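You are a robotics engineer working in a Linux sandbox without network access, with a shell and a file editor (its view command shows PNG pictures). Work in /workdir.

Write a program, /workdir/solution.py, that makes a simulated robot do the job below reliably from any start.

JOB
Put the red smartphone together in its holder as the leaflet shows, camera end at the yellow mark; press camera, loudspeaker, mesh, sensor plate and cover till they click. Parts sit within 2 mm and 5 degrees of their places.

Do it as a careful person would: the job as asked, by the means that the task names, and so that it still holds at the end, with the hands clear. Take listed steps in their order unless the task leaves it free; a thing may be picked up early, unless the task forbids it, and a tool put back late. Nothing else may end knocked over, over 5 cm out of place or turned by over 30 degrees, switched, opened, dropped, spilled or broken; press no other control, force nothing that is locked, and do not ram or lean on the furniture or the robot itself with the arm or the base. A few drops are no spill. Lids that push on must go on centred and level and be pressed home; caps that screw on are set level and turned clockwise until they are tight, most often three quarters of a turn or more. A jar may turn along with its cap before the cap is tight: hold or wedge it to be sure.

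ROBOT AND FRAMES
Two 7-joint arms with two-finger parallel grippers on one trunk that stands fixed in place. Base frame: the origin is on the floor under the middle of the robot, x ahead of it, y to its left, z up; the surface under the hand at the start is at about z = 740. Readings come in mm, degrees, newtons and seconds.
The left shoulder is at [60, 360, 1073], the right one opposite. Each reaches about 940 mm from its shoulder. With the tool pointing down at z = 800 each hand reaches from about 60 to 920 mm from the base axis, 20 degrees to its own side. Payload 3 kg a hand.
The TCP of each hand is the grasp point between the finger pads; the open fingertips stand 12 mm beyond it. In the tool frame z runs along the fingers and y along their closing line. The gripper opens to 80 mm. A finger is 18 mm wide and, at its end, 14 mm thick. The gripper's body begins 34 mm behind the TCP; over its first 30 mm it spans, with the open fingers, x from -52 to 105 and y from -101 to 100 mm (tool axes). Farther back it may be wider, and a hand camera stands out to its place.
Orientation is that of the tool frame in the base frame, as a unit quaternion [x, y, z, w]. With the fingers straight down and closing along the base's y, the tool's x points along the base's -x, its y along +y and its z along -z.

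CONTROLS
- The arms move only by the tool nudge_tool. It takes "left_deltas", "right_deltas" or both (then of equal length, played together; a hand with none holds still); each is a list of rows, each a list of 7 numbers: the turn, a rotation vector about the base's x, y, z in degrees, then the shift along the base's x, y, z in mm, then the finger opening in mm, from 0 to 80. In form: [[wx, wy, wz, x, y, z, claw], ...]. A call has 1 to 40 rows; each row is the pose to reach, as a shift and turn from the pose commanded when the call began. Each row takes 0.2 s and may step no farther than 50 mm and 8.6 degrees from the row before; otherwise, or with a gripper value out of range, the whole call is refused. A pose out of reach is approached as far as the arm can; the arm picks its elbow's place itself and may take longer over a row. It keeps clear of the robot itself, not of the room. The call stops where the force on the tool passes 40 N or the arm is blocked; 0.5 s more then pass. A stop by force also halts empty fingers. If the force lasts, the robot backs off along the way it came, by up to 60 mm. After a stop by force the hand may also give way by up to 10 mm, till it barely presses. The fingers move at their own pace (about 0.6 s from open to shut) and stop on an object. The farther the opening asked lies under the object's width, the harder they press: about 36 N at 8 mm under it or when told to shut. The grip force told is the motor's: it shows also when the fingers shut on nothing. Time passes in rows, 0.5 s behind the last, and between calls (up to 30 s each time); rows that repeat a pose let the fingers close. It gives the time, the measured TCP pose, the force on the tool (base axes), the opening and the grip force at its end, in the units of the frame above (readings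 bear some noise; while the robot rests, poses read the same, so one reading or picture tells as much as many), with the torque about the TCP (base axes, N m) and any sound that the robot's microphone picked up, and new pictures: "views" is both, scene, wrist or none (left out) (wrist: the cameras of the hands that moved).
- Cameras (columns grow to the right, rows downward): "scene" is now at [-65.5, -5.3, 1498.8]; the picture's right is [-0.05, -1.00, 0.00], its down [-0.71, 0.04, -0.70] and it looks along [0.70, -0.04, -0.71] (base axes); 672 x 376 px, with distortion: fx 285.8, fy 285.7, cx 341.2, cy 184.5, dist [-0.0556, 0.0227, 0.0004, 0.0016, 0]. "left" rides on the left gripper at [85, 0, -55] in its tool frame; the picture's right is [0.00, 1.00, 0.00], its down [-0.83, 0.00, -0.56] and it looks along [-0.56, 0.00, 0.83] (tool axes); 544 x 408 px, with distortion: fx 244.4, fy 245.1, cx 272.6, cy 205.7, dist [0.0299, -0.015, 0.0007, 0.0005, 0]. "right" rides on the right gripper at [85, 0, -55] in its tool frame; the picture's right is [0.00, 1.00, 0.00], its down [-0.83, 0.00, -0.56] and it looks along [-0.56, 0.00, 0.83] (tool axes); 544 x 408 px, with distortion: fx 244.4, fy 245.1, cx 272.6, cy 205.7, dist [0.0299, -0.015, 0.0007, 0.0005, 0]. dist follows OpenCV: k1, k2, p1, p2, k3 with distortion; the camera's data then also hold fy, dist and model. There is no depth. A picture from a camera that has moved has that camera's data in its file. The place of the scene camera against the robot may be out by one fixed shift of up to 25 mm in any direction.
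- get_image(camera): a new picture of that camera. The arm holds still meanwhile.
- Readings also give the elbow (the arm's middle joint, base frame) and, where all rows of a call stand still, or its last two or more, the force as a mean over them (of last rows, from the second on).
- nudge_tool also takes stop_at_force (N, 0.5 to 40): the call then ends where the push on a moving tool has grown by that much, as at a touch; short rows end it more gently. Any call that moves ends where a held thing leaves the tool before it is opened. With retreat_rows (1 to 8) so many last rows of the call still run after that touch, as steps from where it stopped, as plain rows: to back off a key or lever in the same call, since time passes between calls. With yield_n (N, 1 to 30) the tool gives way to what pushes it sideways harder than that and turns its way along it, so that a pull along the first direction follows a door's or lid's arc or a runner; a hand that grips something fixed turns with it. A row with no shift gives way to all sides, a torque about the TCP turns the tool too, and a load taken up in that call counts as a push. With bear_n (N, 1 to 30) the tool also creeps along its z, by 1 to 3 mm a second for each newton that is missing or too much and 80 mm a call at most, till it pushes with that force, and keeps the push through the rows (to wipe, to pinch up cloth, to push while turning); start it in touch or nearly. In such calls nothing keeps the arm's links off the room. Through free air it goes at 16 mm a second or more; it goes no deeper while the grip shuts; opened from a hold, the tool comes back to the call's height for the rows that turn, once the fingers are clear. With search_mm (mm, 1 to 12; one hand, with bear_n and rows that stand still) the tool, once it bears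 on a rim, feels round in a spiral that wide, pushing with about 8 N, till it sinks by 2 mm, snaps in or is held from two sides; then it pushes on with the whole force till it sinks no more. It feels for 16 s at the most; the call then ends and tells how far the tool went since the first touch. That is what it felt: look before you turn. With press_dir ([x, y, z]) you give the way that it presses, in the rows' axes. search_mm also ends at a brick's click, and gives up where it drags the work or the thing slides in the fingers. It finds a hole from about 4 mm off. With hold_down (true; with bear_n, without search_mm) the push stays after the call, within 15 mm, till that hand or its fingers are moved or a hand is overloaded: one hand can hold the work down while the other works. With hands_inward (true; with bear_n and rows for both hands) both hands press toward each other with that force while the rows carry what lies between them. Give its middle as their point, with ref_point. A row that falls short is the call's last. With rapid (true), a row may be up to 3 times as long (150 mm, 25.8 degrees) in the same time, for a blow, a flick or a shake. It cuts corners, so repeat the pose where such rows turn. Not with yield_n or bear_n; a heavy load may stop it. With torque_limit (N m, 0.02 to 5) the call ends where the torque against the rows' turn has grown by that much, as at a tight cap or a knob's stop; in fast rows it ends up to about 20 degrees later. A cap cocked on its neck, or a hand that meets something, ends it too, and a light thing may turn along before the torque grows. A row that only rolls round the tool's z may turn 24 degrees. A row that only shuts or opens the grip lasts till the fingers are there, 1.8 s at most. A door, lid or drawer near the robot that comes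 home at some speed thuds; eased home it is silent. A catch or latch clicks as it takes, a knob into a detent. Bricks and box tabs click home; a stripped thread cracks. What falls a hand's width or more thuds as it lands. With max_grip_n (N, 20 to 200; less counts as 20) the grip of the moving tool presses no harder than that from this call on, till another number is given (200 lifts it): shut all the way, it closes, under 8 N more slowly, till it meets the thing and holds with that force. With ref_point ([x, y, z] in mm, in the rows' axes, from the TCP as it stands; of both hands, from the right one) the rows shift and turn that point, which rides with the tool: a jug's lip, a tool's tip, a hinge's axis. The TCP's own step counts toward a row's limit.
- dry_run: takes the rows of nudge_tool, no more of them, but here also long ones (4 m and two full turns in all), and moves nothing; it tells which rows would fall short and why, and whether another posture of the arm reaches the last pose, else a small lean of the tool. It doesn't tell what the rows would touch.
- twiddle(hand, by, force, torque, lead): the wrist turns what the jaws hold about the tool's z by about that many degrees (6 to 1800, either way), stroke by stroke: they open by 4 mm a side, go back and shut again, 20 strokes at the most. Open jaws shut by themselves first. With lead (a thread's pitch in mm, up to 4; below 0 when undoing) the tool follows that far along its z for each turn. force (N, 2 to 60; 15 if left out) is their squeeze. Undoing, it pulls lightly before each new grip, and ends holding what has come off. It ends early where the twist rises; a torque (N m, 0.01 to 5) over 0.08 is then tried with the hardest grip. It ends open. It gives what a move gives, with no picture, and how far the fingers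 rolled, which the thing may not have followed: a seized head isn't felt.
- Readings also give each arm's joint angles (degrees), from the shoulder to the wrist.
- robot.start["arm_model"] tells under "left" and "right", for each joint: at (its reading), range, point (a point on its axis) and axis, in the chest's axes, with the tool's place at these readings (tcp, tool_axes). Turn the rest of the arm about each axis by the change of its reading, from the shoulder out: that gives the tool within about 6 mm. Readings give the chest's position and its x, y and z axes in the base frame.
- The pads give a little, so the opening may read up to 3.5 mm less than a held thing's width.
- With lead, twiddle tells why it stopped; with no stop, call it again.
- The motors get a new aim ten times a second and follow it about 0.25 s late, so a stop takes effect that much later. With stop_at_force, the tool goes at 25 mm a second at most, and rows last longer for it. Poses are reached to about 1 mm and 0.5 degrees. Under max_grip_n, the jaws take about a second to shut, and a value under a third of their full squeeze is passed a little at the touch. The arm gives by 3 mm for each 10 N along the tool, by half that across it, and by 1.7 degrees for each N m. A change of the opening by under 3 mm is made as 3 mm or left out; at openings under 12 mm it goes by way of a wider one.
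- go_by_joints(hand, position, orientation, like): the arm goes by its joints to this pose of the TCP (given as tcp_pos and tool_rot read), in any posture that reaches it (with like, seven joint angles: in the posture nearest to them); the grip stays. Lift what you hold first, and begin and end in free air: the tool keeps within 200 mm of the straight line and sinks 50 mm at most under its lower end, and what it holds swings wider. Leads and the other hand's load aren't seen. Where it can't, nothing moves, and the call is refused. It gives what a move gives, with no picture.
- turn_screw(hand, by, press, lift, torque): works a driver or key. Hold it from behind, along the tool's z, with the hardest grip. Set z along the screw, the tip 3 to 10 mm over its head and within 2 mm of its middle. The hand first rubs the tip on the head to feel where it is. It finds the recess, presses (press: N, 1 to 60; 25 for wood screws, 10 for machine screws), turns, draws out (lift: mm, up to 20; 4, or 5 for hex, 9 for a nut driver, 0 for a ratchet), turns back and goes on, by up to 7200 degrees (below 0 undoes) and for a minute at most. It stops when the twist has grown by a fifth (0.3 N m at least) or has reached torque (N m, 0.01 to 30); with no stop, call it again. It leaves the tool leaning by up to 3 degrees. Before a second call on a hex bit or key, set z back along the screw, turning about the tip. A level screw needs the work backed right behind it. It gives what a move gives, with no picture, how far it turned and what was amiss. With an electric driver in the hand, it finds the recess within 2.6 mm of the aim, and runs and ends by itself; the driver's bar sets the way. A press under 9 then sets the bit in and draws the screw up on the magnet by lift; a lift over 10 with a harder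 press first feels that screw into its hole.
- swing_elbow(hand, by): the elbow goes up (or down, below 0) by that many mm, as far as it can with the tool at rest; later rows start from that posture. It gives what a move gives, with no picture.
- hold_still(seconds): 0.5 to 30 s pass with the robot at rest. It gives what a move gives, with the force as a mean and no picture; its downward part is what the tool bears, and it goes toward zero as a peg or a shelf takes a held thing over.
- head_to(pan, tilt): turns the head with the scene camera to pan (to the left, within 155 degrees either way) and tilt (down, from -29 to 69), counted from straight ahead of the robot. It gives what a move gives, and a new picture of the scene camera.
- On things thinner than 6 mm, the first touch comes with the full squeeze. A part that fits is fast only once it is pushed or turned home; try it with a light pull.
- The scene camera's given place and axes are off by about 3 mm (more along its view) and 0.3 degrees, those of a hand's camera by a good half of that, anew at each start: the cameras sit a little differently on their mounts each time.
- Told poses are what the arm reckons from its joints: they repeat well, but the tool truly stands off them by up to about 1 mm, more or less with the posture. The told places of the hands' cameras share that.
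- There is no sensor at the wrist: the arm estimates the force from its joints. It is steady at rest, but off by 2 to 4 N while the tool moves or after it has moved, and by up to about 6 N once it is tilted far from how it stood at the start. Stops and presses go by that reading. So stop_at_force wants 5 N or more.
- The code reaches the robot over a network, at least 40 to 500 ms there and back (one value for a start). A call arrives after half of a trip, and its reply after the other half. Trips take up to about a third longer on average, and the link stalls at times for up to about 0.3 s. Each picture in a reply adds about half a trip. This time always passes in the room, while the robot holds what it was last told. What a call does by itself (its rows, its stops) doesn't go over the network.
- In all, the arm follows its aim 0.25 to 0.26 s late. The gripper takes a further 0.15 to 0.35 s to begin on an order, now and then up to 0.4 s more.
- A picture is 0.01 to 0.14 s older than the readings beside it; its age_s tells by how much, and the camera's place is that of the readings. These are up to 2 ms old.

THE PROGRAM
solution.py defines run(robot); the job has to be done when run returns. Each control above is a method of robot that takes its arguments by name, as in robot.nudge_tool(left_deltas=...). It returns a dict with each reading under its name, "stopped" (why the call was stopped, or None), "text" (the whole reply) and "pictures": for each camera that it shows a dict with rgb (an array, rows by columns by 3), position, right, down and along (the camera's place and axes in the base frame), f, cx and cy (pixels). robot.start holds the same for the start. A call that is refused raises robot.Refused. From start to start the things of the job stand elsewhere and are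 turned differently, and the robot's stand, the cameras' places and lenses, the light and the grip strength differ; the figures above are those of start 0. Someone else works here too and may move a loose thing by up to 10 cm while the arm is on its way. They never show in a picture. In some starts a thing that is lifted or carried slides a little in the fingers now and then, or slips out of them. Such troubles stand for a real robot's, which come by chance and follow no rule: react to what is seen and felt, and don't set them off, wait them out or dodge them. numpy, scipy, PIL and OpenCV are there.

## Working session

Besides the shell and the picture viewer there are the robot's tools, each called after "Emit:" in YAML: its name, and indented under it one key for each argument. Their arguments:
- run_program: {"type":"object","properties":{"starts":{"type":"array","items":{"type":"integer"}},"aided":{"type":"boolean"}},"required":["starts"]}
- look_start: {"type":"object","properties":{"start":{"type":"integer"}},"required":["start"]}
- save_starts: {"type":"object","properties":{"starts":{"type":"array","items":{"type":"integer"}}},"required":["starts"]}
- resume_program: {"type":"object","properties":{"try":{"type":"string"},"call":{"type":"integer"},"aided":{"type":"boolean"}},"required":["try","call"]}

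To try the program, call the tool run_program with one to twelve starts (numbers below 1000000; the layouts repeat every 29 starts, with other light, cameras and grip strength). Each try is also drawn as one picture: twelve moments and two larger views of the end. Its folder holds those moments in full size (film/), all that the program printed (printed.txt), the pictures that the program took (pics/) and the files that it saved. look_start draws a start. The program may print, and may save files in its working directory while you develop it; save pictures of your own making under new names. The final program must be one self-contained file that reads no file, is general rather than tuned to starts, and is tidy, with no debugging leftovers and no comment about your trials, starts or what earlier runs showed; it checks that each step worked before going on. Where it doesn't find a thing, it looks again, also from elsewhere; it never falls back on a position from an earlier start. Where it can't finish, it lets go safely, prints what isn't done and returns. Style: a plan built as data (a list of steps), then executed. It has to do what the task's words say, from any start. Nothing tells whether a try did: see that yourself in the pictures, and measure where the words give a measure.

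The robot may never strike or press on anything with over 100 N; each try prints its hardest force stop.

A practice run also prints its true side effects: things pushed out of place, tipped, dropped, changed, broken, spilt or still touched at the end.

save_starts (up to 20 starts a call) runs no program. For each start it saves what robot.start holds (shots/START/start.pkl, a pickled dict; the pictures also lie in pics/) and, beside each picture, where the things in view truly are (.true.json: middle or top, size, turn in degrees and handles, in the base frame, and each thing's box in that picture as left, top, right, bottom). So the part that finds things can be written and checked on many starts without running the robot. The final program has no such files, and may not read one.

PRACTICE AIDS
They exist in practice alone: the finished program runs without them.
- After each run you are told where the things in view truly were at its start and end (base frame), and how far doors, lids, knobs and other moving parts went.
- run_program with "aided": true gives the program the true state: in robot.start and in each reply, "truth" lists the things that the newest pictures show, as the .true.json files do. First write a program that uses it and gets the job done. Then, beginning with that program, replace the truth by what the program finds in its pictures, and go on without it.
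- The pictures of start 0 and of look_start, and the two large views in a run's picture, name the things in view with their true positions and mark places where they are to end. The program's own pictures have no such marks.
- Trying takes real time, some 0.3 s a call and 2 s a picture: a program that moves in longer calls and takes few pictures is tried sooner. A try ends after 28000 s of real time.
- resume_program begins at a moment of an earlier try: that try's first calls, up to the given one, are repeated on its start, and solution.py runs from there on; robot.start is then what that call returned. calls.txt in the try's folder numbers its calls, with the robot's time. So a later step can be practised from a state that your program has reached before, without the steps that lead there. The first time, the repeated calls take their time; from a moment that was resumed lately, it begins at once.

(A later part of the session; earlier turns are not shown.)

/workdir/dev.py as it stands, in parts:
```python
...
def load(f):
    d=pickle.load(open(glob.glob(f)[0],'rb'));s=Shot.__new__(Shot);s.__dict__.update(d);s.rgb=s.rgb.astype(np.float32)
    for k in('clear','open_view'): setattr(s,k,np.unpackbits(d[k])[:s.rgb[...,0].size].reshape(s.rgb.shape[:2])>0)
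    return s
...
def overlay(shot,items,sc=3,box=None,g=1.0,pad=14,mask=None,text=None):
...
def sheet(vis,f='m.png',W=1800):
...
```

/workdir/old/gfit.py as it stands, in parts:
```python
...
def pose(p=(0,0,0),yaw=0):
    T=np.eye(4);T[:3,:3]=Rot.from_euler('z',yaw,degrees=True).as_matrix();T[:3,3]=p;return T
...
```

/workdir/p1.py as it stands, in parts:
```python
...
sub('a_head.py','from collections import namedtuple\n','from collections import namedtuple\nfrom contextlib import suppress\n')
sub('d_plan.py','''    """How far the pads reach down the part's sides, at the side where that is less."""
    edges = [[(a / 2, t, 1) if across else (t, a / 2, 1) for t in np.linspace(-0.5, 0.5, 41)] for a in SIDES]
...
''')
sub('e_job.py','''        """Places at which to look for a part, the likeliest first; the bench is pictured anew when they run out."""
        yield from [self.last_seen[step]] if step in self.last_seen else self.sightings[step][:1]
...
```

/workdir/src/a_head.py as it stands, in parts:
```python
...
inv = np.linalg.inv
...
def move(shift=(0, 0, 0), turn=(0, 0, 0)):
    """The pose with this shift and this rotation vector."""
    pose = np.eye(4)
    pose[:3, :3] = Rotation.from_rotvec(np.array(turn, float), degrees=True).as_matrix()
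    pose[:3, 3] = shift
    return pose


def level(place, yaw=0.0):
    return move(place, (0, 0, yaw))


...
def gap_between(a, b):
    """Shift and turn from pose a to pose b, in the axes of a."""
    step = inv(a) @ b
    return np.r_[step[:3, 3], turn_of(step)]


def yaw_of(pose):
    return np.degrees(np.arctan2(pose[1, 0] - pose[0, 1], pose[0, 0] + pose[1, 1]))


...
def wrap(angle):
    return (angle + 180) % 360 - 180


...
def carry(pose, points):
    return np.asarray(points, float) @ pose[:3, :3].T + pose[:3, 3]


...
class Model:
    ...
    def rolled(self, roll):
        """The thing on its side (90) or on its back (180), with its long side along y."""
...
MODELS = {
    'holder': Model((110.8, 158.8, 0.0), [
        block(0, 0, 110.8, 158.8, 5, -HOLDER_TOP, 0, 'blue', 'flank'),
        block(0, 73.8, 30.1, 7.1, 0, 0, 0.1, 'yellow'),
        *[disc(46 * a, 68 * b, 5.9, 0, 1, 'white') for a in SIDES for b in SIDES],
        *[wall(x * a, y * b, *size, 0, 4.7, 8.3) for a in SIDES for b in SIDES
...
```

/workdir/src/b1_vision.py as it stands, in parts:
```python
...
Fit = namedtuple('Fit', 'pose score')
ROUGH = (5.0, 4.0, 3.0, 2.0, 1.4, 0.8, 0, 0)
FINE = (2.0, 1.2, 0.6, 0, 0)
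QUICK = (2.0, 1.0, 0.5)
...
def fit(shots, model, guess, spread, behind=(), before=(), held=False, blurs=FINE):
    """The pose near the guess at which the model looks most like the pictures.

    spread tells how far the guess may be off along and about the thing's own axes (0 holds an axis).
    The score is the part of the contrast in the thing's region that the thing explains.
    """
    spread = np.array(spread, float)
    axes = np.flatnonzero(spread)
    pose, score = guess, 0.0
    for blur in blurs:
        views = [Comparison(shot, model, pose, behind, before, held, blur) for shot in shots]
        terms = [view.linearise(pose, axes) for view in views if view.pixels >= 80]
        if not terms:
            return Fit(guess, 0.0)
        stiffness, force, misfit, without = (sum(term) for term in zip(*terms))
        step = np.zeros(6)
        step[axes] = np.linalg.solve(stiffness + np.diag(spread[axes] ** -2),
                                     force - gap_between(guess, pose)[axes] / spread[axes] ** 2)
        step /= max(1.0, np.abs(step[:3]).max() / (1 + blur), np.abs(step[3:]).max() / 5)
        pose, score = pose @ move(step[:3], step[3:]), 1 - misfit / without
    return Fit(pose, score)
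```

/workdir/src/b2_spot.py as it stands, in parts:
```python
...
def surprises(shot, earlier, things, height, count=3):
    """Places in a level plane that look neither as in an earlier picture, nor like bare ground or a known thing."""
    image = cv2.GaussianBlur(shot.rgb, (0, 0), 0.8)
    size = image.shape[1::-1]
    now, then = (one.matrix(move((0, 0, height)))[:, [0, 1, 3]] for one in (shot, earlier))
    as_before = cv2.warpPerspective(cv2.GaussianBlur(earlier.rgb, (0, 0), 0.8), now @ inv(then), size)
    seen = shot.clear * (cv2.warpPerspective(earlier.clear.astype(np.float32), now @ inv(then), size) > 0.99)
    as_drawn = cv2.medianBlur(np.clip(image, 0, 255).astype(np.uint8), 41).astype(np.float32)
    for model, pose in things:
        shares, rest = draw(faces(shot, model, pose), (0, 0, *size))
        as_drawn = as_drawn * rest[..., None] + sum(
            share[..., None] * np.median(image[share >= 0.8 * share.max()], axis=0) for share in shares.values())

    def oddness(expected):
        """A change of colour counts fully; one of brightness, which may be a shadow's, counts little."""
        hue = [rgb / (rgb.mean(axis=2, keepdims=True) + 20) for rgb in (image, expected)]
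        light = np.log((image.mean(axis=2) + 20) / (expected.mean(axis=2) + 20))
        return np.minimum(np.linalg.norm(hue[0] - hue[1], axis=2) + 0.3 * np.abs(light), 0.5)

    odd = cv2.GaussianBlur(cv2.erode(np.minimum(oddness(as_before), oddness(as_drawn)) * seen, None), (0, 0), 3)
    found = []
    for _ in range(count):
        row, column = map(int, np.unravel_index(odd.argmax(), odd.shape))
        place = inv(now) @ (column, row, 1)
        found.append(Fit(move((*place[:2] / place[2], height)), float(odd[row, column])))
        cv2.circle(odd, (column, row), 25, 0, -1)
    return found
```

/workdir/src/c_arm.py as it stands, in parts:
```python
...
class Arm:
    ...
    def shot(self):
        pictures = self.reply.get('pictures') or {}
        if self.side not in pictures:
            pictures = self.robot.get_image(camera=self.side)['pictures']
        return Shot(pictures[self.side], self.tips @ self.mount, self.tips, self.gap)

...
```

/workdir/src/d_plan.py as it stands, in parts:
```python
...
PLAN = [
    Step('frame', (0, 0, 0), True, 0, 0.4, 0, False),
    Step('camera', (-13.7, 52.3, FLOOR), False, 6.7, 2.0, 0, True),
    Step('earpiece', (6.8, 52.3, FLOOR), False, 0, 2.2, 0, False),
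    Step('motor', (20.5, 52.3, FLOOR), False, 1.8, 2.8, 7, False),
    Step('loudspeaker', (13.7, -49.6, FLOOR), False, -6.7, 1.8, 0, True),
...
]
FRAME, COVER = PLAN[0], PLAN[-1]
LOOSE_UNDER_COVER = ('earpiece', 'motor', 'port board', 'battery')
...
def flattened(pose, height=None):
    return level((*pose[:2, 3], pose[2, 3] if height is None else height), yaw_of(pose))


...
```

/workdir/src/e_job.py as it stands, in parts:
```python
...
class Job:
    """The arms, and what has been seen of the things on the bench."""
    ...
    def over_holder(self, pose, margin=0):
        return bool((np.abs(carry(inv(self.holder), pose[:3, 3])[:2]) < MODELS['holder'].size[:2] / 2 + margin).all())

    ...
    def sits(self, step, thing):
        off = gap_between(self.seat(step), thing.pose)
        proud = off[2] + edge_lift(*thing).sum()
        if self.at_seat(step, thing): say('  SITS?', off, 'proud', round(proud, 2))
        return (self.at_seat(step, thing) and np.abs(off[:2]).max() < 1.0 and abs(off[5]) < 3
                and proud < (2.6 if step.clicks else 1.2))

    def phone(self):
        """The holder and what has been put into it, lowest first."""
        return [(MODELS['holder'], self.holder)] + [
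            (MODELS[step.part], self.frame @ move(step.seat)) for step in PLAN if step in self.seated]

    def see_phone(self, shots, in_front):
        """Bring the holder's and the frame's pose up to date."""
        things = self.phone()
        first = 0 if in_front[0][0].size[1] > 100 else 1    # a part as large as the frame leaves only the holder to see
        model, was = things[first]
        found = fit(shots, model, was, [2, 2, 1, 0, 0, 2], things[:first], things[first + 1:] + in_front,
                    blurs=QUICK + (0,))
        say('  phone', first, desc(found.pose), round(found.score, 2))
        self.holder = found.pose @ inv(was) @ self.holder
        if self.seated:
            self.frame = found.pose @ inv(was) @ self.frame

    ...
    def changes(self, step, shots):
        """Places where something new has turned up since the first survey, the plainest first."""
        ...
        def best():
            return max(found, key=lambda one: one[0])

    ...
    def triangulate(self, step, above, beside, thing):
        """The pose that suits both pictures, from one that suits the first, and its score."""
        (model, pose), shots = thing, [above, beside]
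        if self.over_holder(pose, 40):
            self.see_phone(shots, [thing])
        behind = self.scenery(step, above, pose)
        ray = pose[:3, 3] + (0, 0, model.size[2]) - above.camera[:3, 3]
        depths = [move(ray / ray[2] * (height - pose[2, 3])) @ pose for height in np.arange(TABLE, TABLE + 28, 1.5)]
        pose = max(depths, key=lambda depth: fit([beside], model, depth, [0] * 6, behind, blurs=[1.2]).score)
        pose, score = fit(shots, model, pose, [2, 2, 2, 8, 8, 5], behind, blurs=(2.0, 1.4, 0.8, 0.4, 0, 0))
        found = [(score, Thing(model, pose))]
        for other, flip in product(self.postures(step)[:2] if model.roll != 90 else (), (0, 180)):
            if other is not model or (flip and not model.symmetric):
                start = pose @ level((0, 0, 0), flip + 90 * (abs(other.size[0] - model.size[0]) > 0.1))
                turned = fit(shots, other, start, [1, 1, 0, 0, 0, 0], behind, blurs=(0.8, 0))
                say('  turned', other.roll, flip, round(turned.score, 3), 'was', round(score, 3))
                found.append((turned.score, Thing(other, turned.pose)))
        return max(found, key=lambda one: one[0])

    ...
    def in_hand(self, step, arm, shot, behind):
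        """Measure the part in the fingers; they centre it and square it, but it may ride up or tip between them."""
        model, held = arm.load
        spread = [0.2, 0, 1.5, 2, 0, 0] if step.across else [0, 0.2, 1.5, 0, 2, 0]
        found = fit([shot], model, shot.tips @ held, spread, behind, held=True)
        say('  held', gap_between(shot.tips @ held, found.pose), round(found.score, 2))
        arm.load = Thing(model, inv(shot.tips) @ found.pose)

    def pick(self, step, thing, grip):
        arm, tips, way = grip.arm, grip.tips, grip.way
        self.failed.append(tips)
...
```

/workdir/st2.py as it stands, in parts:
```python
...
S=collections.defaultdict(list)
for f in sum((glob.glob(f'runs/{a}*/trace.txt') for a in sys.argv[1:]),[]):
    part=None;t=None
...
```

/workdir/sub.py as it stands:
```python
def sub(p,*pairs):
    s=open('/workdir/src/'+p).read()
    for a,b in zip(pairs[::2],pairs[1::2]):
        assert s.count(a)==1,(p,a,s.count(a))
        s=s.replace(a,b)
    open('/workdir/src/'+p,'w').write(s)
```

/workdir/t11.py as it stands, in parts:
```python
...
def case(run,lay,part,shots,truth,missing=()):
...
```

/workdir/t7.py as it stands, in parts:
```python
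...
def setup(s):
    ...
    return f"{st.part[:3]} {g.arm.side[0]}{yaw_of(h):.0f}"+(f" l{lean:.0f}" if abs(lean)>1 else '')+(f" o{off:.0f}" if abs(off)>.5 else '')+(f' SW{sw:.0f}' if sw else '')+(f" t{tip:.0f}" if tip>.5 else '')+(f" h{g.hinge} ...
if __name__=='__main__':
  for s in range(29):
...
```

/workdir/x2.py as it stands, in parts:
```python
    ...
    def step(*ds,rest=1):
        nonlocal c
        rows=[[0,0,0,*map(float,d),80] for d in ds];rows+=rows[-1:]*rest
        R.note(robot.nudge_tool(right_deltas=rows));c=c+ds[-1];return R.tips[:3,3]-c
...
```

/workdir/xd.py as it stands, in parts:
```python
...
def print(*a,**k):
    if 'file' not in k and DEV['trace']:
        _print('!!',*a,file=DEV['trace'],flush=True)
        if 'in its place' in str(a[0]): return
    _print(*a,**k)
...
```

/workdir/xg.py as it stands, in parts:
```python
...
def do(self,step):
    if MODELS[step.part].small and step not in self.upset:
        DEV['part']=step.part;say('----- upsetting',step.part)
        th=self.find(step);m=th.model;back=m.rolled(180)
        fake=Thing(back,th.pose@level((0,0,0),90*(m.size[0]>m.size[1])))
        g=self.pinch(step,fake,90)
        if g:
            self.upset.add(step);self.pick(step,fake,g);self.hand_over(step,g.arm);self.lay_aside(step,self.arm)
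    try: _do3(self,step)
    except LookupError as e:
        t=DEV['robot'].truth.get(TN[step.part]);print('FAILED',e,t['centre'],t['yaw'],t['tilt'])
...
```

View /workdir/m.png

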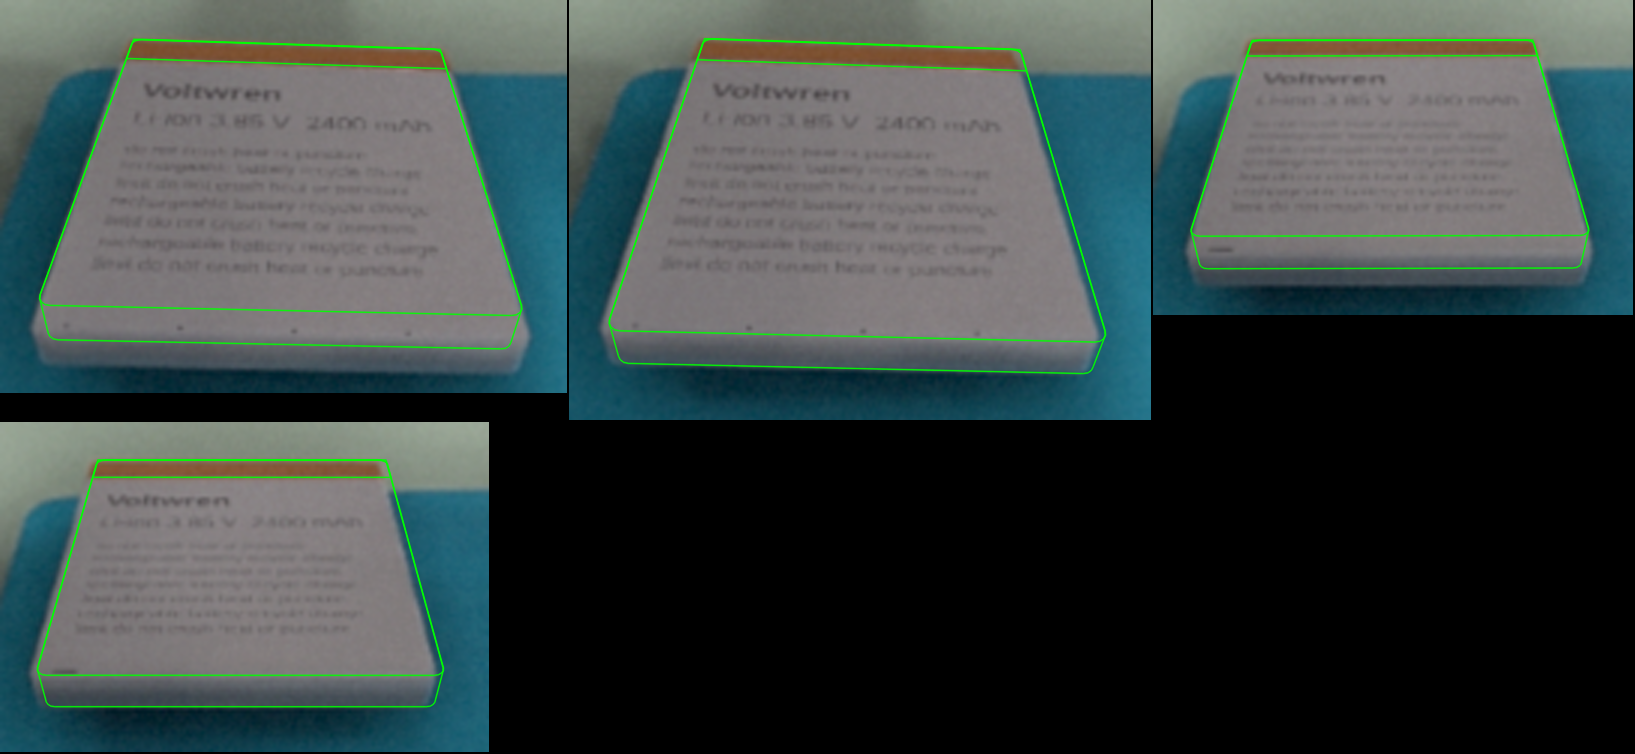

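```bash
cd /workdir && sed -n '/#225\|#226\|#227 /p' runs/027_start41/trace.txt | cut -c1-140; grep -A6 "s081" runs/027_start57/trace.txt | cut -c1-140; cat > t12.py <<'EOF'
from dev import *
m=MODELS['cover'];vis=[]
P=level((745.02,-30.68,759.39),-89.36)@move(turn=(1.07,2.91,0))
for n in (98,99):
    s=load(f'runs/027_start41/s{n:03d}_*');vis.append(overlay(s,[(m,P)],1.5,box=(0,0,544,408)))
for n in (95,97):
    s=load(f'runs/027_start41/s{n:03d}_*');vis.append(overlay(s,[],1.5,box=(0,0,544,408)))
sheet(vis,W=1700)
EOF
python3 t12.py
```

```text
#225 lead [747.61 -30.33 753.69   0.     0.   -90.13] 0
#227    [s098] ([759.0, -30.0, 765.0], -89.0, 0, [760.0, 770.0])
#227   phone 0 [747.82 -30.55 752.25   0.     0.   -90.06] 0.19
#227   spot 0 [749.81 -31.64 753.67  -3.89  -1.12 -90.98] -0.21
#227   spot 0 [745.76 -30.68 759.41  -0.43  -3.59  90.68] 0.29
#227   spot 0 [746.34 -30.7  759.41   0.66   3.33 -89.34] 0.31
#227   spot 0 [750.93 -37.14 746.01   0.61 -13.67  89.91] 0.12
#227   spot 0 [753.57 -37.97 743.15   1.6   11.79 -88.77] 0.14
#227   spot 0 [744.11 -30.69 759.39  -0.64  -2.81  90.69] 0.31
#227   spot 0 [744.43 -30.71 759.38   1.06   2.42 -89.33] 0.31
#227   above left 0 [744.43 -30.71 759.38   1.06   2.42 -89.33] 0.31
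#212    [s081] ([809.0, -22.0, 753.0], -50.0, 0, [750.0, 756.0])
#212   spot 0 [809.43 -20.36 750.    -2.46   0.09 -49.98] 0.39
#212   spot 0 [781.25   9.37 748.45  -4.71  12.27   1.21] -0.31
#212   spot 0 [ 778.36    0.76  756.38    5.38  -16.18 -177.8 ] -0.34
#212   spot 0 [785.5   20.78 736.31   3.89 -10.4   -6.12] -0.39
#212   spot 0 [784.38  11.01 739.49   4.45   1.12 173.03] -0.42
#212   spot 0 [842.47   9.19 748.38   7.92  -1.57 132.43] 0.33
```

View /workdir/m.png

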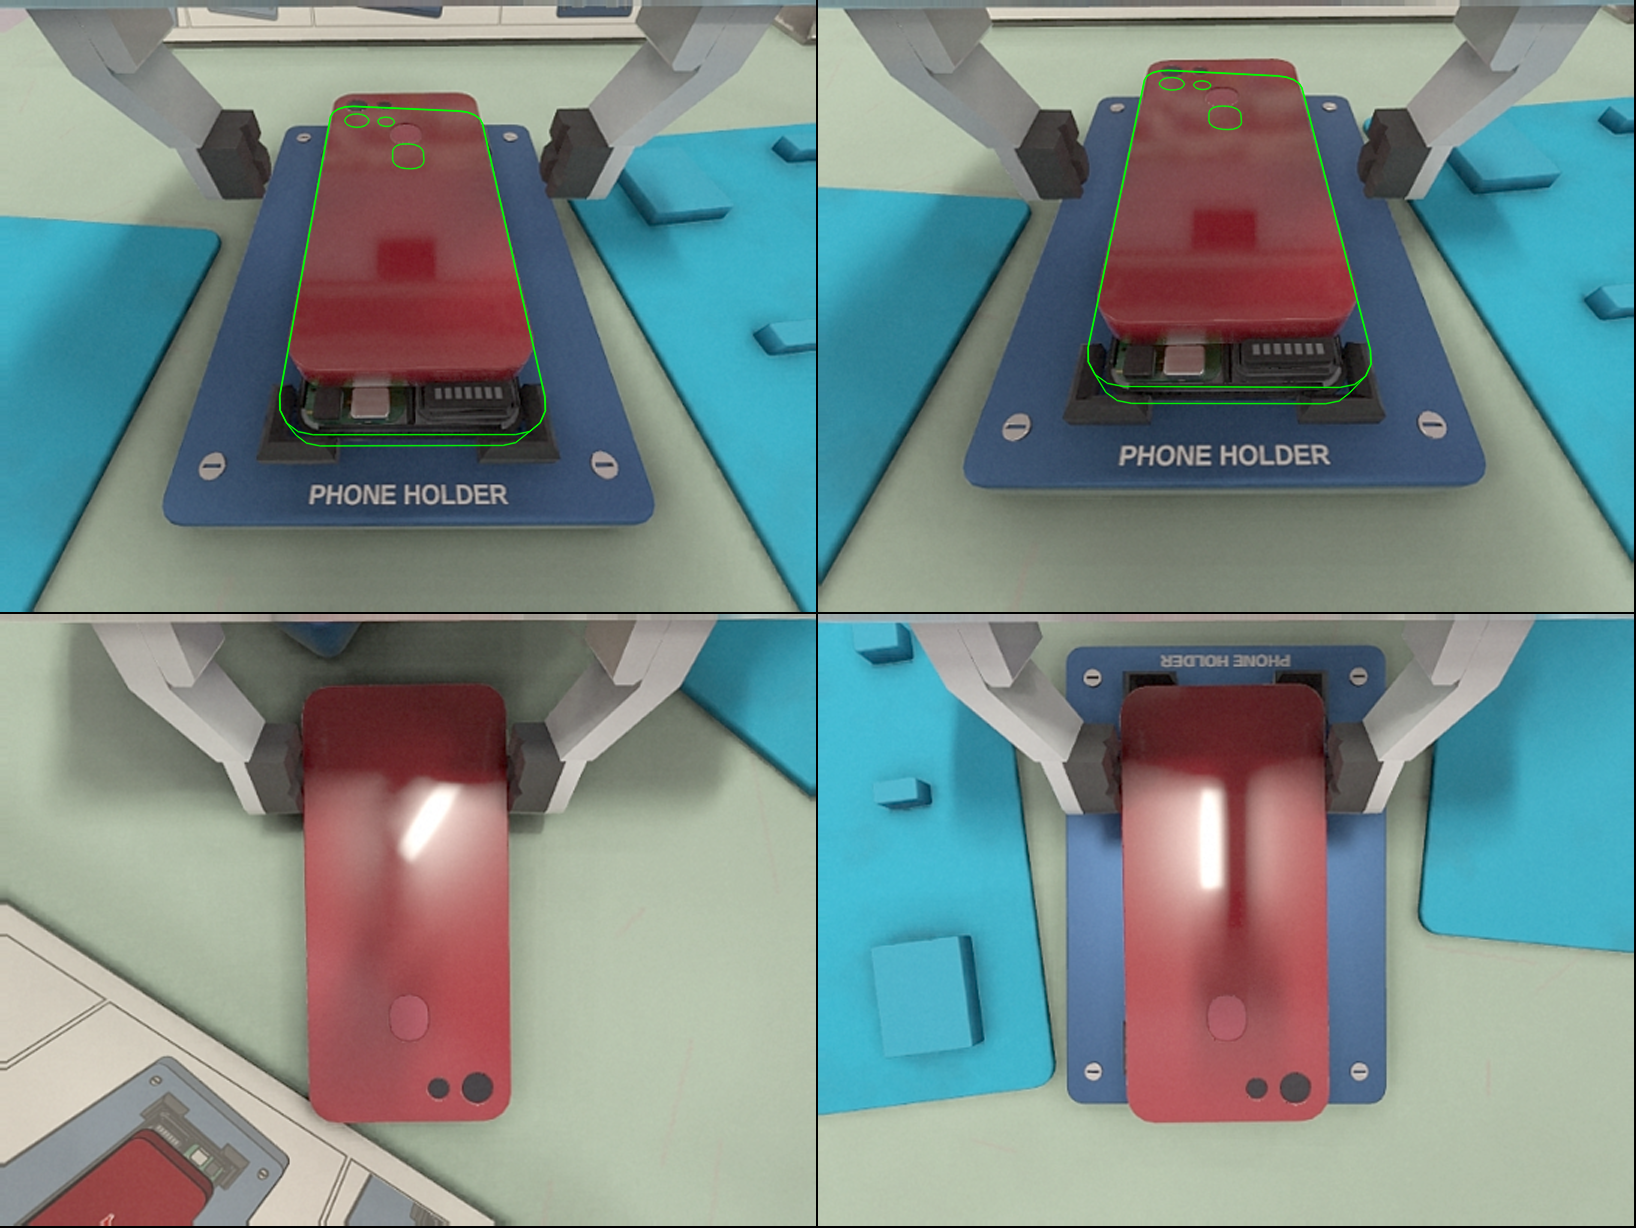

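```bash
cd /workdir && cat > cases.py <<'EOF'
from dev import *
import re
def pose_of(txt):
    v=np.array(txt.split(),float);T=np.eye(4);T[:3,:3]=Rotation.from_euler('xyz',v[3:],degrees=True).as_matrix();T[:3,3]=v[:3];return T
class R: pass
_start=pickle.load(open('shots/0/start.pkl','rb'))
def job(c):
    r=R();r.start=_start;J=Job(r);J.holder=c['holder'];J.frame=c['holder'];J.sightings={s:[] for s in PLAN}
    k=[s.part for s in PLAN].index(c['part']);J.seated=set(PLAN[:k]);return J,PLAN[k]
def cases(*runs):
    out=[]
    for f in sorted(sum((glob.glob(f'runs/{a}*/trace.txt') for a in runs),[])):
        run=f.split('/')[1];part=None;shots=[];holder=None;seen=None;lead=None;ab=None
        for l in open(f):
            if '=====' in l: part=l.split('===== ')[1].split(' real')[0]
            if 'upsetting' in l: part=l.split('upsetting ')[1].strip()
            if (m:=re.search(r'holder [\d.]+ (.*)',l)):
                e=re.findall(r'array\(\[(.*?)\]\), (?:np.float64\()?(-?[\d.]+)',m.group(1));holder=pose_of(max(e,key=lambda x:float(x[1]))[0].replace(',',' '))
            if (m:=re.search(r'phone \d \[(.*?)\]',l)): holder=pose_of(m.group(1))
            if (m:=re.search(r'\[s(\d+)\] \((.*)\)',l)): shots.append((int(m.group(1)),eval(m.group(2))))
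            if (m:=re.search(r' lead \[(.*?)\]',l)): lead=pose_of(m.group(1))
            if (m:=re.search(r'above \w+ (\d+) \[(.*?)\] (-?[\d.]+)',l)): ab=(int(m.group(1)),pose_of(m.group(2)),float(m.group(3)))
            if (m:=re.search(r'both (\d+) \[(.*?)\] (-?[\d.]+)',l)):
                out.append(dict(run=run,part=part,holder=holder,lead=lead,above=shots[-2][0],beside=shots[-1][0],truth=shots[-1][1],seen=ab,roll=int(m.group(1)),pose=pose_of(m.group(2)),score=float(m.group(3))))
    return out
def shots_of(c): return [load(f"runs/{c['run']}/s{c[k]:03d}_*") for k in('above','beside')]
def err(c,model,pose):
    mid=carry(pose,(0,0,(model.top+model.foot)/2));return (mid-np.array(c['truth'][0]))@pose[:3,:3]
if __name__=='__main__':
    C=cases(*sys.argv[1:]);print(len(C))
    for c in C:
        m=MODELS[c['part']];m=m.rolled(c['roll']) if c['roll'] else m;e=err(c,m,c['pose'])
        if np.abs(e[:2]).max()>1.8 and np.abs(e).max()<25 or (np.abs(e).max()<25 and abs(wrap(yaw_of(c['pose'])-c['truth'][1]))>5 and not m.symmetric and not c['roll']): print(c['run'],c['part'],c['above'],c['roll'],e,c['score'],c['truth'],round(yaw_of(c['pose'])))
EOF
python3 cases.py 026 027
```

```text
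313
027_start40 loudspeaker 63 0 [ 2.18 -0.17 -1.52] 0.51 ([698.0, -44.0, 759.0], -90.0, 0, [756.0, 761.0]) -90
027_start41 cover 98 0 [  0.81 -14.09  -0.41] 0.25 ([759.0, -30.0, 765.0], -89.0, 0, [760.0, 770.0]) -89
027_start49 main board 66 0 [1.96 0.8  0.07] 0.75 ([860.0, -136.0, 752.0], -86.0, 0, [750.0, 754.0]) -86
027_start57 battery 81 0 [-0.91  2.95 -0.95] 0.48 ([809.0, -22.0, 753.0], -50.0, 0, [750.0, 756.0]) -50
```

```bash
cd /workdir && cat > t13.py <<'EOF'
from cases import *
import time
C=[c for c in cases('027') if not MODELS[c['part']].small]
def likeliest(shots, model, poses, behind, held=False):
    return max(poses, key=lambda pose: fit(shots, model, pose, [0] * 6, behind, held=held, blurs=[2.0]).score)
for c in C:
    if c['score']>0.55 : continue
    J,st=job(c);m=MODELS[c['part']];S=shots_of(c);P=c['pose'];B=J.phone() if J.over_holder(P,40) else []
    t=time.time();Q=likeliest(S,m,[flattened(P)@move((0,a,0)) for a in range(-15,16,3)],B);t1=time.time()
    f=fit(S,m,Q,[2,2,2,8,8,5],B,blurs=(3,2.0,1.4,0.8,0.4,0,0))
    print(c['run'][4:],c['part'],c['above'],err(c,m,P).round(1),c['score'],'->',err(c,m,f.pose).round(1),round(f.score,2),f'{t1-t:.1f} {time.time()-t1:.1f}')
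EOF
python3 t13.py
```

```text
start31 battery 82 [0.8 0.4 0.1] 0.35 -> [0.8 0.4 0.1] 0.35 1.0 0.7
start31 battery 92 [-0.2 -0.2  0.1] 0.28 -> [-0.2 -0.2  0.1] 0.28 1.0 0.8
start34 battery 82 [ 0.  -0.4  0.3] 0.35 -> [ 0.  -0.4  0.3] 0.35 0.9 0.8
start34 battery 90 [ 0.1 -0.2  0.2] 0.32 -> [ 0.1 -0.2  0.2] 0.33 0.9 0.8
start40 battery 100 [-0.5 -0.1  0.3] 0.39 -> [-0.5 -0.1  0.3] 0.39 0.9 0.7
start40 battery 110 [ 0.3 -0.3 -0.1] 0.29 -> [ 0.3 -0.3 -0.1] 0.29 1.0 0.7
start41 battery 77 [0.7 0.  0.4] 0.51 -> [0.7 0.  0.4] 0.51 0.2 0.3
start41 battery 82 [ 0.1 -0.4  0.7] 0.34 -> [ 0.1 -0.4  0.7] 0.34 1.0 0.7
start41 battery 90 [ 0.3 -0.4  0.5] 0.29 -> [ 0.3 -0.5  0.5] 0.29 1.0 0.7
start41 cover 98 [  0.8 -14.1  -0.4] 0.25 -> [ 0.4 -0.9 -0.9] 0.64 5.1 2.5
start44 battery 94 [-0.1 -0.6 -0.4] 0.47 -> [-0.1 -0.5 -0.4] 0.49 0.1 0.2
start44 battery 99 [-0.5  0.6 -0.1] 0.39 -> [-0.5  0.6 -0.1] 0.39 0.7 0.5
start44 battery 104 [-0.1 -0.3  0.3] 0.35 -> [-0.1 -0.3  0.3] 0.35 0.7 0.5
start44 battery 112 [-0.3 -0.4  0.2] 0.32 -> [-0.3 -0.4  0.2] 0.32 0.8 0.8
start49 battery 85 [0.5 0.  0.3] 0.31 -> [0.5 0.  0.3] 0.31 0.9 0.8
start49 battery 93 [ 0.2 -0.   0.4] 0.3 -> [ 0.2 -0.1  0.4] 0.3 1.0 0.8
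start51 battery 96 [-0.7  1.2  0.1] 0.32 -> [-0.7  1.   0.2] 0.33 0.2 0.3
start51 battery 101 [0.3 0.4 0.4] 0.28 -> [0.3 0.4 0.4] 0.28 1.0 0.8
start51 battery 109 [0.2 0.1 0.7] 0.28 -> [0.2 0.1 0.7] 0.28 1.0 0.8
start57 battery 81 [-0.9  3.  -1. ] 0.48 -> [-0.9 -0.  -0.5] 0.57 0.2 0.3
start57 battery 86 [-0.2 -0.1 -0.5] 0.4 -> [-0.2 -0.1 -0.5] 0.4 1.0 0.9
start57 battery 91 [-0.8  0.2 -0.3] 0.33 -> [-0.8  0.2 -0.3] 0.33 0.9 0.8
start57 battery 103 [-0.6  0.2 -0.3] 0.34 -> [-0.6  0.2 -0.4] 0.34 1.0 0.8
```

```bash
cd /workdir && cat > t14.py <<'EOF'
from cases import *
import time,collections
def likeliest(shots, model, poses, behind, held=False):
    return max(poses, key=lambda pose: fit(shots, model, pose, [0] * 6, behind, held=held, blurs=[2.0]).score)
E=collections.defaultdict(list);rng=np.random.default_rng(0)
for f in sorted(glob.glob('runs/027*/trace.txt')):
    run=f.split('/')[1];holder=None
    for l in open(f):
        if '=====' in l: part=l.split('===== ')[1].split(' real')[0]
        if (m:=re.search(r'phone \d \[(.*?)\]',l)): holder=pose_of(m.group(1))
        if (m:=re.search(r'\[s(\d+)\] \((.*)\)',l)): n,tr=int(m.group(1)),eval(m.group(2))
        if 'true-held' in l and holder is not None and part in('frame','main board','sensor plate','battery','cover') and tr[2]<2 and tr[0][2]>760:
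            c=dict(part=part,holder=holder,truth=tr);J,st=job(c);M=MODELS[part];s=load(f'runs/{run}/s{n:03d}_*')
            T=level(np.array(tr[0])-(0,0,(M.top+M.foot)/2),tr[1]);d=gap_between(s.tips,T)
            x=carry(inv(T),s.tips[:3,3])[0];T=T@move((x,0,0))
            for along in (-5,5):
                G=T@move((0,along,0));B=J.phone()
                Q=likeliest([s],M,[G@move((0,a,0)) for a in range(-12,13,3)],B,True)
                r=fit([s],M,Q,[0.2,3,1.5,2,0,0],B,held=True);e=err(c,M,r.pose);E[part].append([*e[1:],r.score])
for p,v in E.items():
    v=np.array(v);print(p,len(v),'mean',v.mean(0),'sd',v.std(0),'max',np.abs(v[:,:2]).max(0))
EOF
python3 t14.py
```

```text
frame 16 mean [-0.1   0.29  0.74] sd [0.56 0.25 0.09] max [1.22 0.76]
main board 10 mean [ 1.2  -0.36  0.55] sd [0.59 0.42 0.09] max [1.88 1.05]
sensor plate 16 mean [ 0.39 -0.12  0.75] sd [0.6  0.53 0.08] max [1.25 0.83]
battery 16 mean [ 1.47 -0.27  0.36] sd [0.99 0.49 0.07] max [4.07 1.17]
cover 24 mean [-0.38 -0.36  0.55] sd [0.87 0.33 0.07] max [1.87 1.02]
```

```bash
cd /workdir && cat > p2.py <<'EOF'
from sub import sub
sub('b1_vision.py','''    return Fit(pose, score)
''','''    return Fit(pose, score)


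def best_of(shots, model, poses, behind, held=False):
    """The one of these poses that suits the pictures best."""
    return max(poses, key=lambda pose: fit(shots, model, pose, [0] * 6, behind, held=held, blurs=[1.5]).score)


def lengthwise(pose):
    return [pose @ move((0, along, 0)) for along in range(-15, 16, 3)]
''')
sub('e_job.py','''        pose = max(depths, key=lambda depth: fit([beside], model, depth, [0] * 6, behind, blurs=[1.2]).score)
        pose, score = fit(shots, model, pose, [2, 2, 2, 8, 8, 5], behind, blurs=(2.0, 1.4, 0.8, 0.4, 0, 0))
''','''        pose, score = fit(shots, model, best_of([beside], model, depths, behind), [2, 2, 2, 8, 8, 5], behind)
        if not model.small and score < 0.6:     # the ends of a large part can catch on the wrong edges
            start = best_of(shots, model, lengthwise(flattened(pose)), behind)
            pose, score = max((pose, score), fit(shots, model, start, [2, 2, 2, 8, 8, 5], behind), key=lambda one: one[1])
''',
'''        found = fit([shot], model, shot.tips @ held, spread, behind, held=True)
''','''        found = fit([shot], model, shot.tips @ held, spread, behind, held=True)
        if step.across and found.score < 0.45:  # a wide part's perspective tells whether it has slid along the pads
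            start = best_of([shot], model, lengthwise(shot.tips @ held), behind, held=True)
            slid = fit([shot], model, start, [0.2, 3, 1.5, 2, 0, 0], behind, held=True)
            found = slid if slid.score > found.score + 0.12 else found
''',
'''np.abs(off[:2]).max() < 1.0 and abs(off[5]) < 3
                and proud < (2.6 if step.clicks else 1.2))''','''np.abs(off[:2]).max() < 1.4 and abs(off[5]) < 3.5
                and proud < (2.8 if step.clicks else 1.45))''',
'''        first = 0 if in_front[0][0].size[1] > 100 else 1    # a part as large as the frame leaves only the holder to see
''','''        first = 0 if in_front[0][0].size[1] > 100 or BATTERY in self.seated else 1  # the holder, if the frame is hidden
''')
sub('d_plan.py','FRAME, COVER = PLAN[0], PLAN[-1]','FRAME, BATTERY, COVER = PLAN[0], PLAN[-2], PLAN[-1]')
sub('b1_vision.py','FINE = (2.0, 1.2, 0.6, 0, 0)','FINE = (2.0, 1.4, 0.8, 0.4, 0, 0)')
EOF
python3 p2.py; cat t11.py; grep -n "\[s0[01]" runs/026_start17/trace.txt | head -14 | cut -c1-40
```

```text
from dev import *
from t7 import setup
def case(run,lay,part,shots,truth,missing=()):
    J=setup(lay);k=[s.part for s in PLAN].index(part);J.seated={s for s in PLAN[:k] if s.part not in missing}
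    things=J.phone()+[(MODELS[s.part],J.sightings[s.part][0]) for s in PLAN[k+1:]]
    vis=[];B=[load(f'runs/{run}/s{n:03d}_*') for n in range(6,14)]
    for n in shots:
        s=load(f'runs/{run}/s{n:03d}_*')
        src=open('src/b2_spot.py').read();src=src[src.index('def surprises'):].replace("    found = []","    DBG.append(odd.copy())\n    found = []");g=dict(globals());g['DBG']=D=[];exec(src,g)
        b=min(B,key=lambda b:np.linalg.norm(b.camera[:3,3]-s.camera[:3,3]));L=g['surprises'](s,b,things,745,3)
        print(n,[(tuple(l.pose[:2,3].round().astype(int).tolist()),round(l.score,2),*(['HIT'] if np.linalg.norm(l.pose[:2,3]-truth)<20 else [])) for l in L])
        im=(255*np.clip(s.rgb/255,0,1)**.7);im=0.45*im;im[...,0]+=D[0]*900;vis.append(np.clip(im,0,255).astype(np.uint8)[:330][::-1,::-1][::1,::1].copy())
    return vis
if __name__=='__main__':
  V=[]
  v=case('023_start30',1,'motor',range(56,65),(801,-18));V+=[v[i] for i in (0,1,4)]
  v=case('023_start30',1,'port board',range(110,119),(650,-75),['motor']);V+=[v[i] for i in (1,4)]
  v=case('023_start30',1,'sensor plate',range(170,179),(859,-33),['motor','port board']);V+=[v[i] for i in (1,)]
  v=case('023_start32',3,'earpiece',range(41,50),(795,6));V+=[v[i] for i in (0,5,8)]
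  sheet(V,W=1700)
1:#4    [s001] 
3:#6    [s002] 
4:#7    [s003] 
6:#9    [s004] 
7:#10    [s005] 
9:#11    [s006] 
10:#12    [s007] 
11:#13    [s008] 
12:#14    [s009] 
13:#16    [s010] 
14:#17    [s011] 
15:#18    [s012] 
16:#19    [s013] 
37:#20    [s014] ([750.0, 188.0, 752.0],
```

```bash
cd /workdir && sed -i 's/J.sightings\[s.part\]/J.sightings[s]/' t11.py && cat > t15.py <<'EOF'
from t11 import *
V=case('026_start17',17,'earpiece',range(58,66),(625,-29))
sheet([V[i] for i in (0,3,4,5,6,7)],W=1700)
EOF
python3 t15.py
```

```text
58 [((725, 173), 0.2), ((758, 171), 0.18), ((691, -13), 0.14)]
59 [((597, -168), 0.16), ((648, -169), 0.15), ((573, -134), 0.15)]
60 [((760, -140), 0.24), ((756, -164), 0.18), ((788, -138), 0.17)]
61 [((672, -76), 0.25), ((672, -58), 0.21), ((689, 3), 0.2)]
62 [((796, -8), 0.17), ((689, 288), 0.15), ((704, 193), 0.15)]
63 [((801, -16), 0.27), ((703, 186), 0.15), ((713, -13), 0.15)]
64 [((804, -17), 0.22), ((700, 185), 0.2), ((792, 402), 0.18)]
65 [((796, -9), 0.33), ((791, 293), 0.24), ((784, 168), 0.2)]
```

View /workdir/m.png

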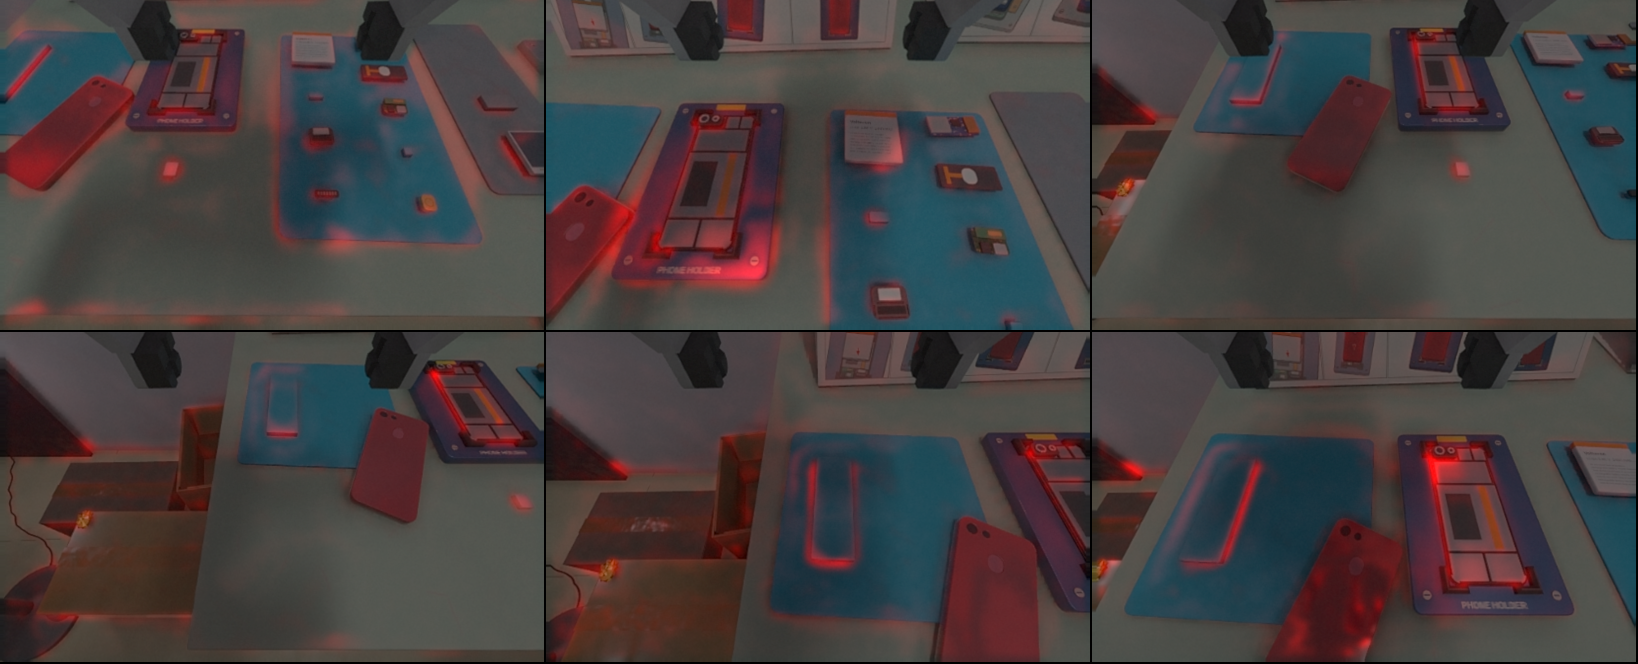

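```bash
cd /workdir && cat > t16.py <<'EOF'
from dev import *
from t7 import setup
CASES=[('026_start17',17,'earpiece',range(58,66),(625,-29),()),('023_start30',1,'motor',range(56,65),(801,-18),()),('023_start30',1,'port board',range(110,119),(650,-75),['motor']),('023_start30',1,'sensor plate',range(170,179),(859,-33),['motor','port board']),('023_start32',3,'earpiece',range(41,50),(795,6),()),('026_start17',17,'earpiece',range(76,84),(625,-29),()),('026_start17',17,'earpiece',range(96,104),(625,-29),())]
src=open('src/b2_spot.py').read();src=src[src.index('def surprises'):]
old="odd = cv2.GaussianBlur(cv2.erode(np.minimum(oddness(as_before), oddness(as_drawn)) * seen, None), (0, 0), 3)"
def variant(sig,er,pw):
    return f'''odd = np.minimum(oddness(as_before), oddness(as_drawn))**{pw} * seen
    odd = cv2.GaussianBlur(cv2.erode(odd, None) if {er} else odd, (0, 0), {sig})
    xx, xy, yy = (cv2.Sobel(odd, -1, 2 - n, n) for n in range(3))
    odd = -(xx + yy + np.hypot(xx - yy, 2 * xy)) * {sig}**2'''
for name,new in [('old',old)]+[((s,e,p),variant(s,e,p)) for s,e,p in((4,1,1),(4,0,1),(5,1,1),(4,1,.5),(5,1,.5),(5,0,.5))]:
    g=globals();exec(src.replace(old,new),g);res=[]
    for run,lay,part,shots,truth,missing in CASES:
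        J=setup(lay);st=[s for s in PLAN if s.part==part][0];k=PLAN.index(st);J.seated={s for s in PLAN[:k] if s.part not in missing}
        J.first_shots=[load(f'runs/{run}/s{n:03d}_*') for n in range(6,14)]
        for s in PLAN:
            if s.part in missing: J.sightings[s]=[]
        P=J.changes(st,[load(f'runs/{run}/s{n:03d}_*') for n in shots])
        res.append(next((i for i,p in enumerate(P) if np.linalg.norm(p[:2,3]-truth)<22),None))
    print(name,res)
EOF
python3 t16.py
```

```text
old [None, 0, 2, 0, 1, None, None]
(4, 1, 1) [None, 0, 2, 0, 1, None, None]
(4, 0, 1) [None, 0, 2, 0, 1, None, None]
(5, 1, 1) [None, 0, 2, 0, 1, None, None]
(4, 1, 0.5) [None, 0, 2, 0, 1, None, None]
(5, 1, 0.5) [None, 0, 2, 0, 1, None, None]
(5, 0, 0.5) [None, 0, 2, 0, 1, None, None]
```

```bash
cd /workdir && sed -i 's/g=globals();exec/import dev;g=dev.__dict__;exec/' t16.py && python3 t16.py
```

```text
old [None, 0, 2, 0, 1, None, None]
(4, 1, 1) [None, 0, 2, 1, 1, None, None]
(4, 0, 1) [None, 1, 1, 1, 1, None, None]
(5, 1, 1) [6, 0, 2, 1, 1, None, None]
(4, 1, 0.5) [None, 0, 2, 2, 0, None, None]
(5, 1, 0.5) [7, 0, 1, 2, 0, None, None]
(5, 0, 0.5) [None, 2, 0, 2, 2, None, None]
```

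```bash
cd /workdir && cat > t17.py <<'EOF'
exec(open('t16.py').read().split("def variant")[0])
import dev
src=src.replace("def oddness(expected):","def oddness(expected, image=image):")
def variant(c,sig,both,blob):
    return old+f'''
    clutter = cv2.GaussianBlur(sum(oddness(cv2.GaussianBlur(one, (0, 0), 4), one) for one in ((as_before, as_drawn) if {both} else (as_before,))), (0, 0), {sig})
    if {blob}:
        odd = cv2.GaussianBlur(odd, (0, 0), 3.5)
        xx, xy, yy = (cv2.Sobel(odd, -1, 2 - n, n) for n in range(3))
        odd = -(xx + yy + np.hypot(xx - yy, 2 * xy)) * 25
    odd = odd / (1 + clutter / {c})'''
for name,new in [(a,variant(*a)) for a in((.03,6,0,0),(.06,6,0,0),(.06,6,1,0),(.03,6,0,1),(.06,6,0,1),(.12,6,1,1),(.06,10,0,1))]:
    g=dev.__dict__;exec(src.replace(old,new),g);res=[]
    for run,lay,part,shots,truth,missing in CASES:
        J=setup(lay);st=[s for s in PLAN if s.part==part][0];k=PLAN.index(st);J.seated={s for s in PLAN[:k] if s.part not in missing}
        J.first_shots=[load(f'runs/{run}/s{n:03d}_*') for n in range(6,14)]
        for s in PLAN:
            if s.part in missing: J.sightings[s]=[]
        P=J.changes(st,[load(f'runs/{run}/s{n:03d}_*') for n in shots])
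        res.append(next((i for i,p in enumerate(P) if np.linalg.norm(p[:2,3]-truth)<22),None))
    print(name,res)
EOF
python3 t17.py
```

```text
(0.03, 6, 0, 0) [1, 2, 0, 0, 0, 3, None]
(0.06, 6, 0, 0) [1, 1, 1, 0, None, 5, None]
(0.06, 6, 1, 0) [0, 5, 0, 0, 1, 4, None]
(0.03, 6, 0, 1) [0, 0, 0, 3, 0, 6, 6]
(0.06, 6, 0, 1) [1, 0, 0, 3, 0, 5, None]
(0.12, 6, 1, 1) [0, 1, 0, 3, 0, None, None]
(0.06, 10, 0, 1) [0, 0, 0, 3, 0, 6, None]
```

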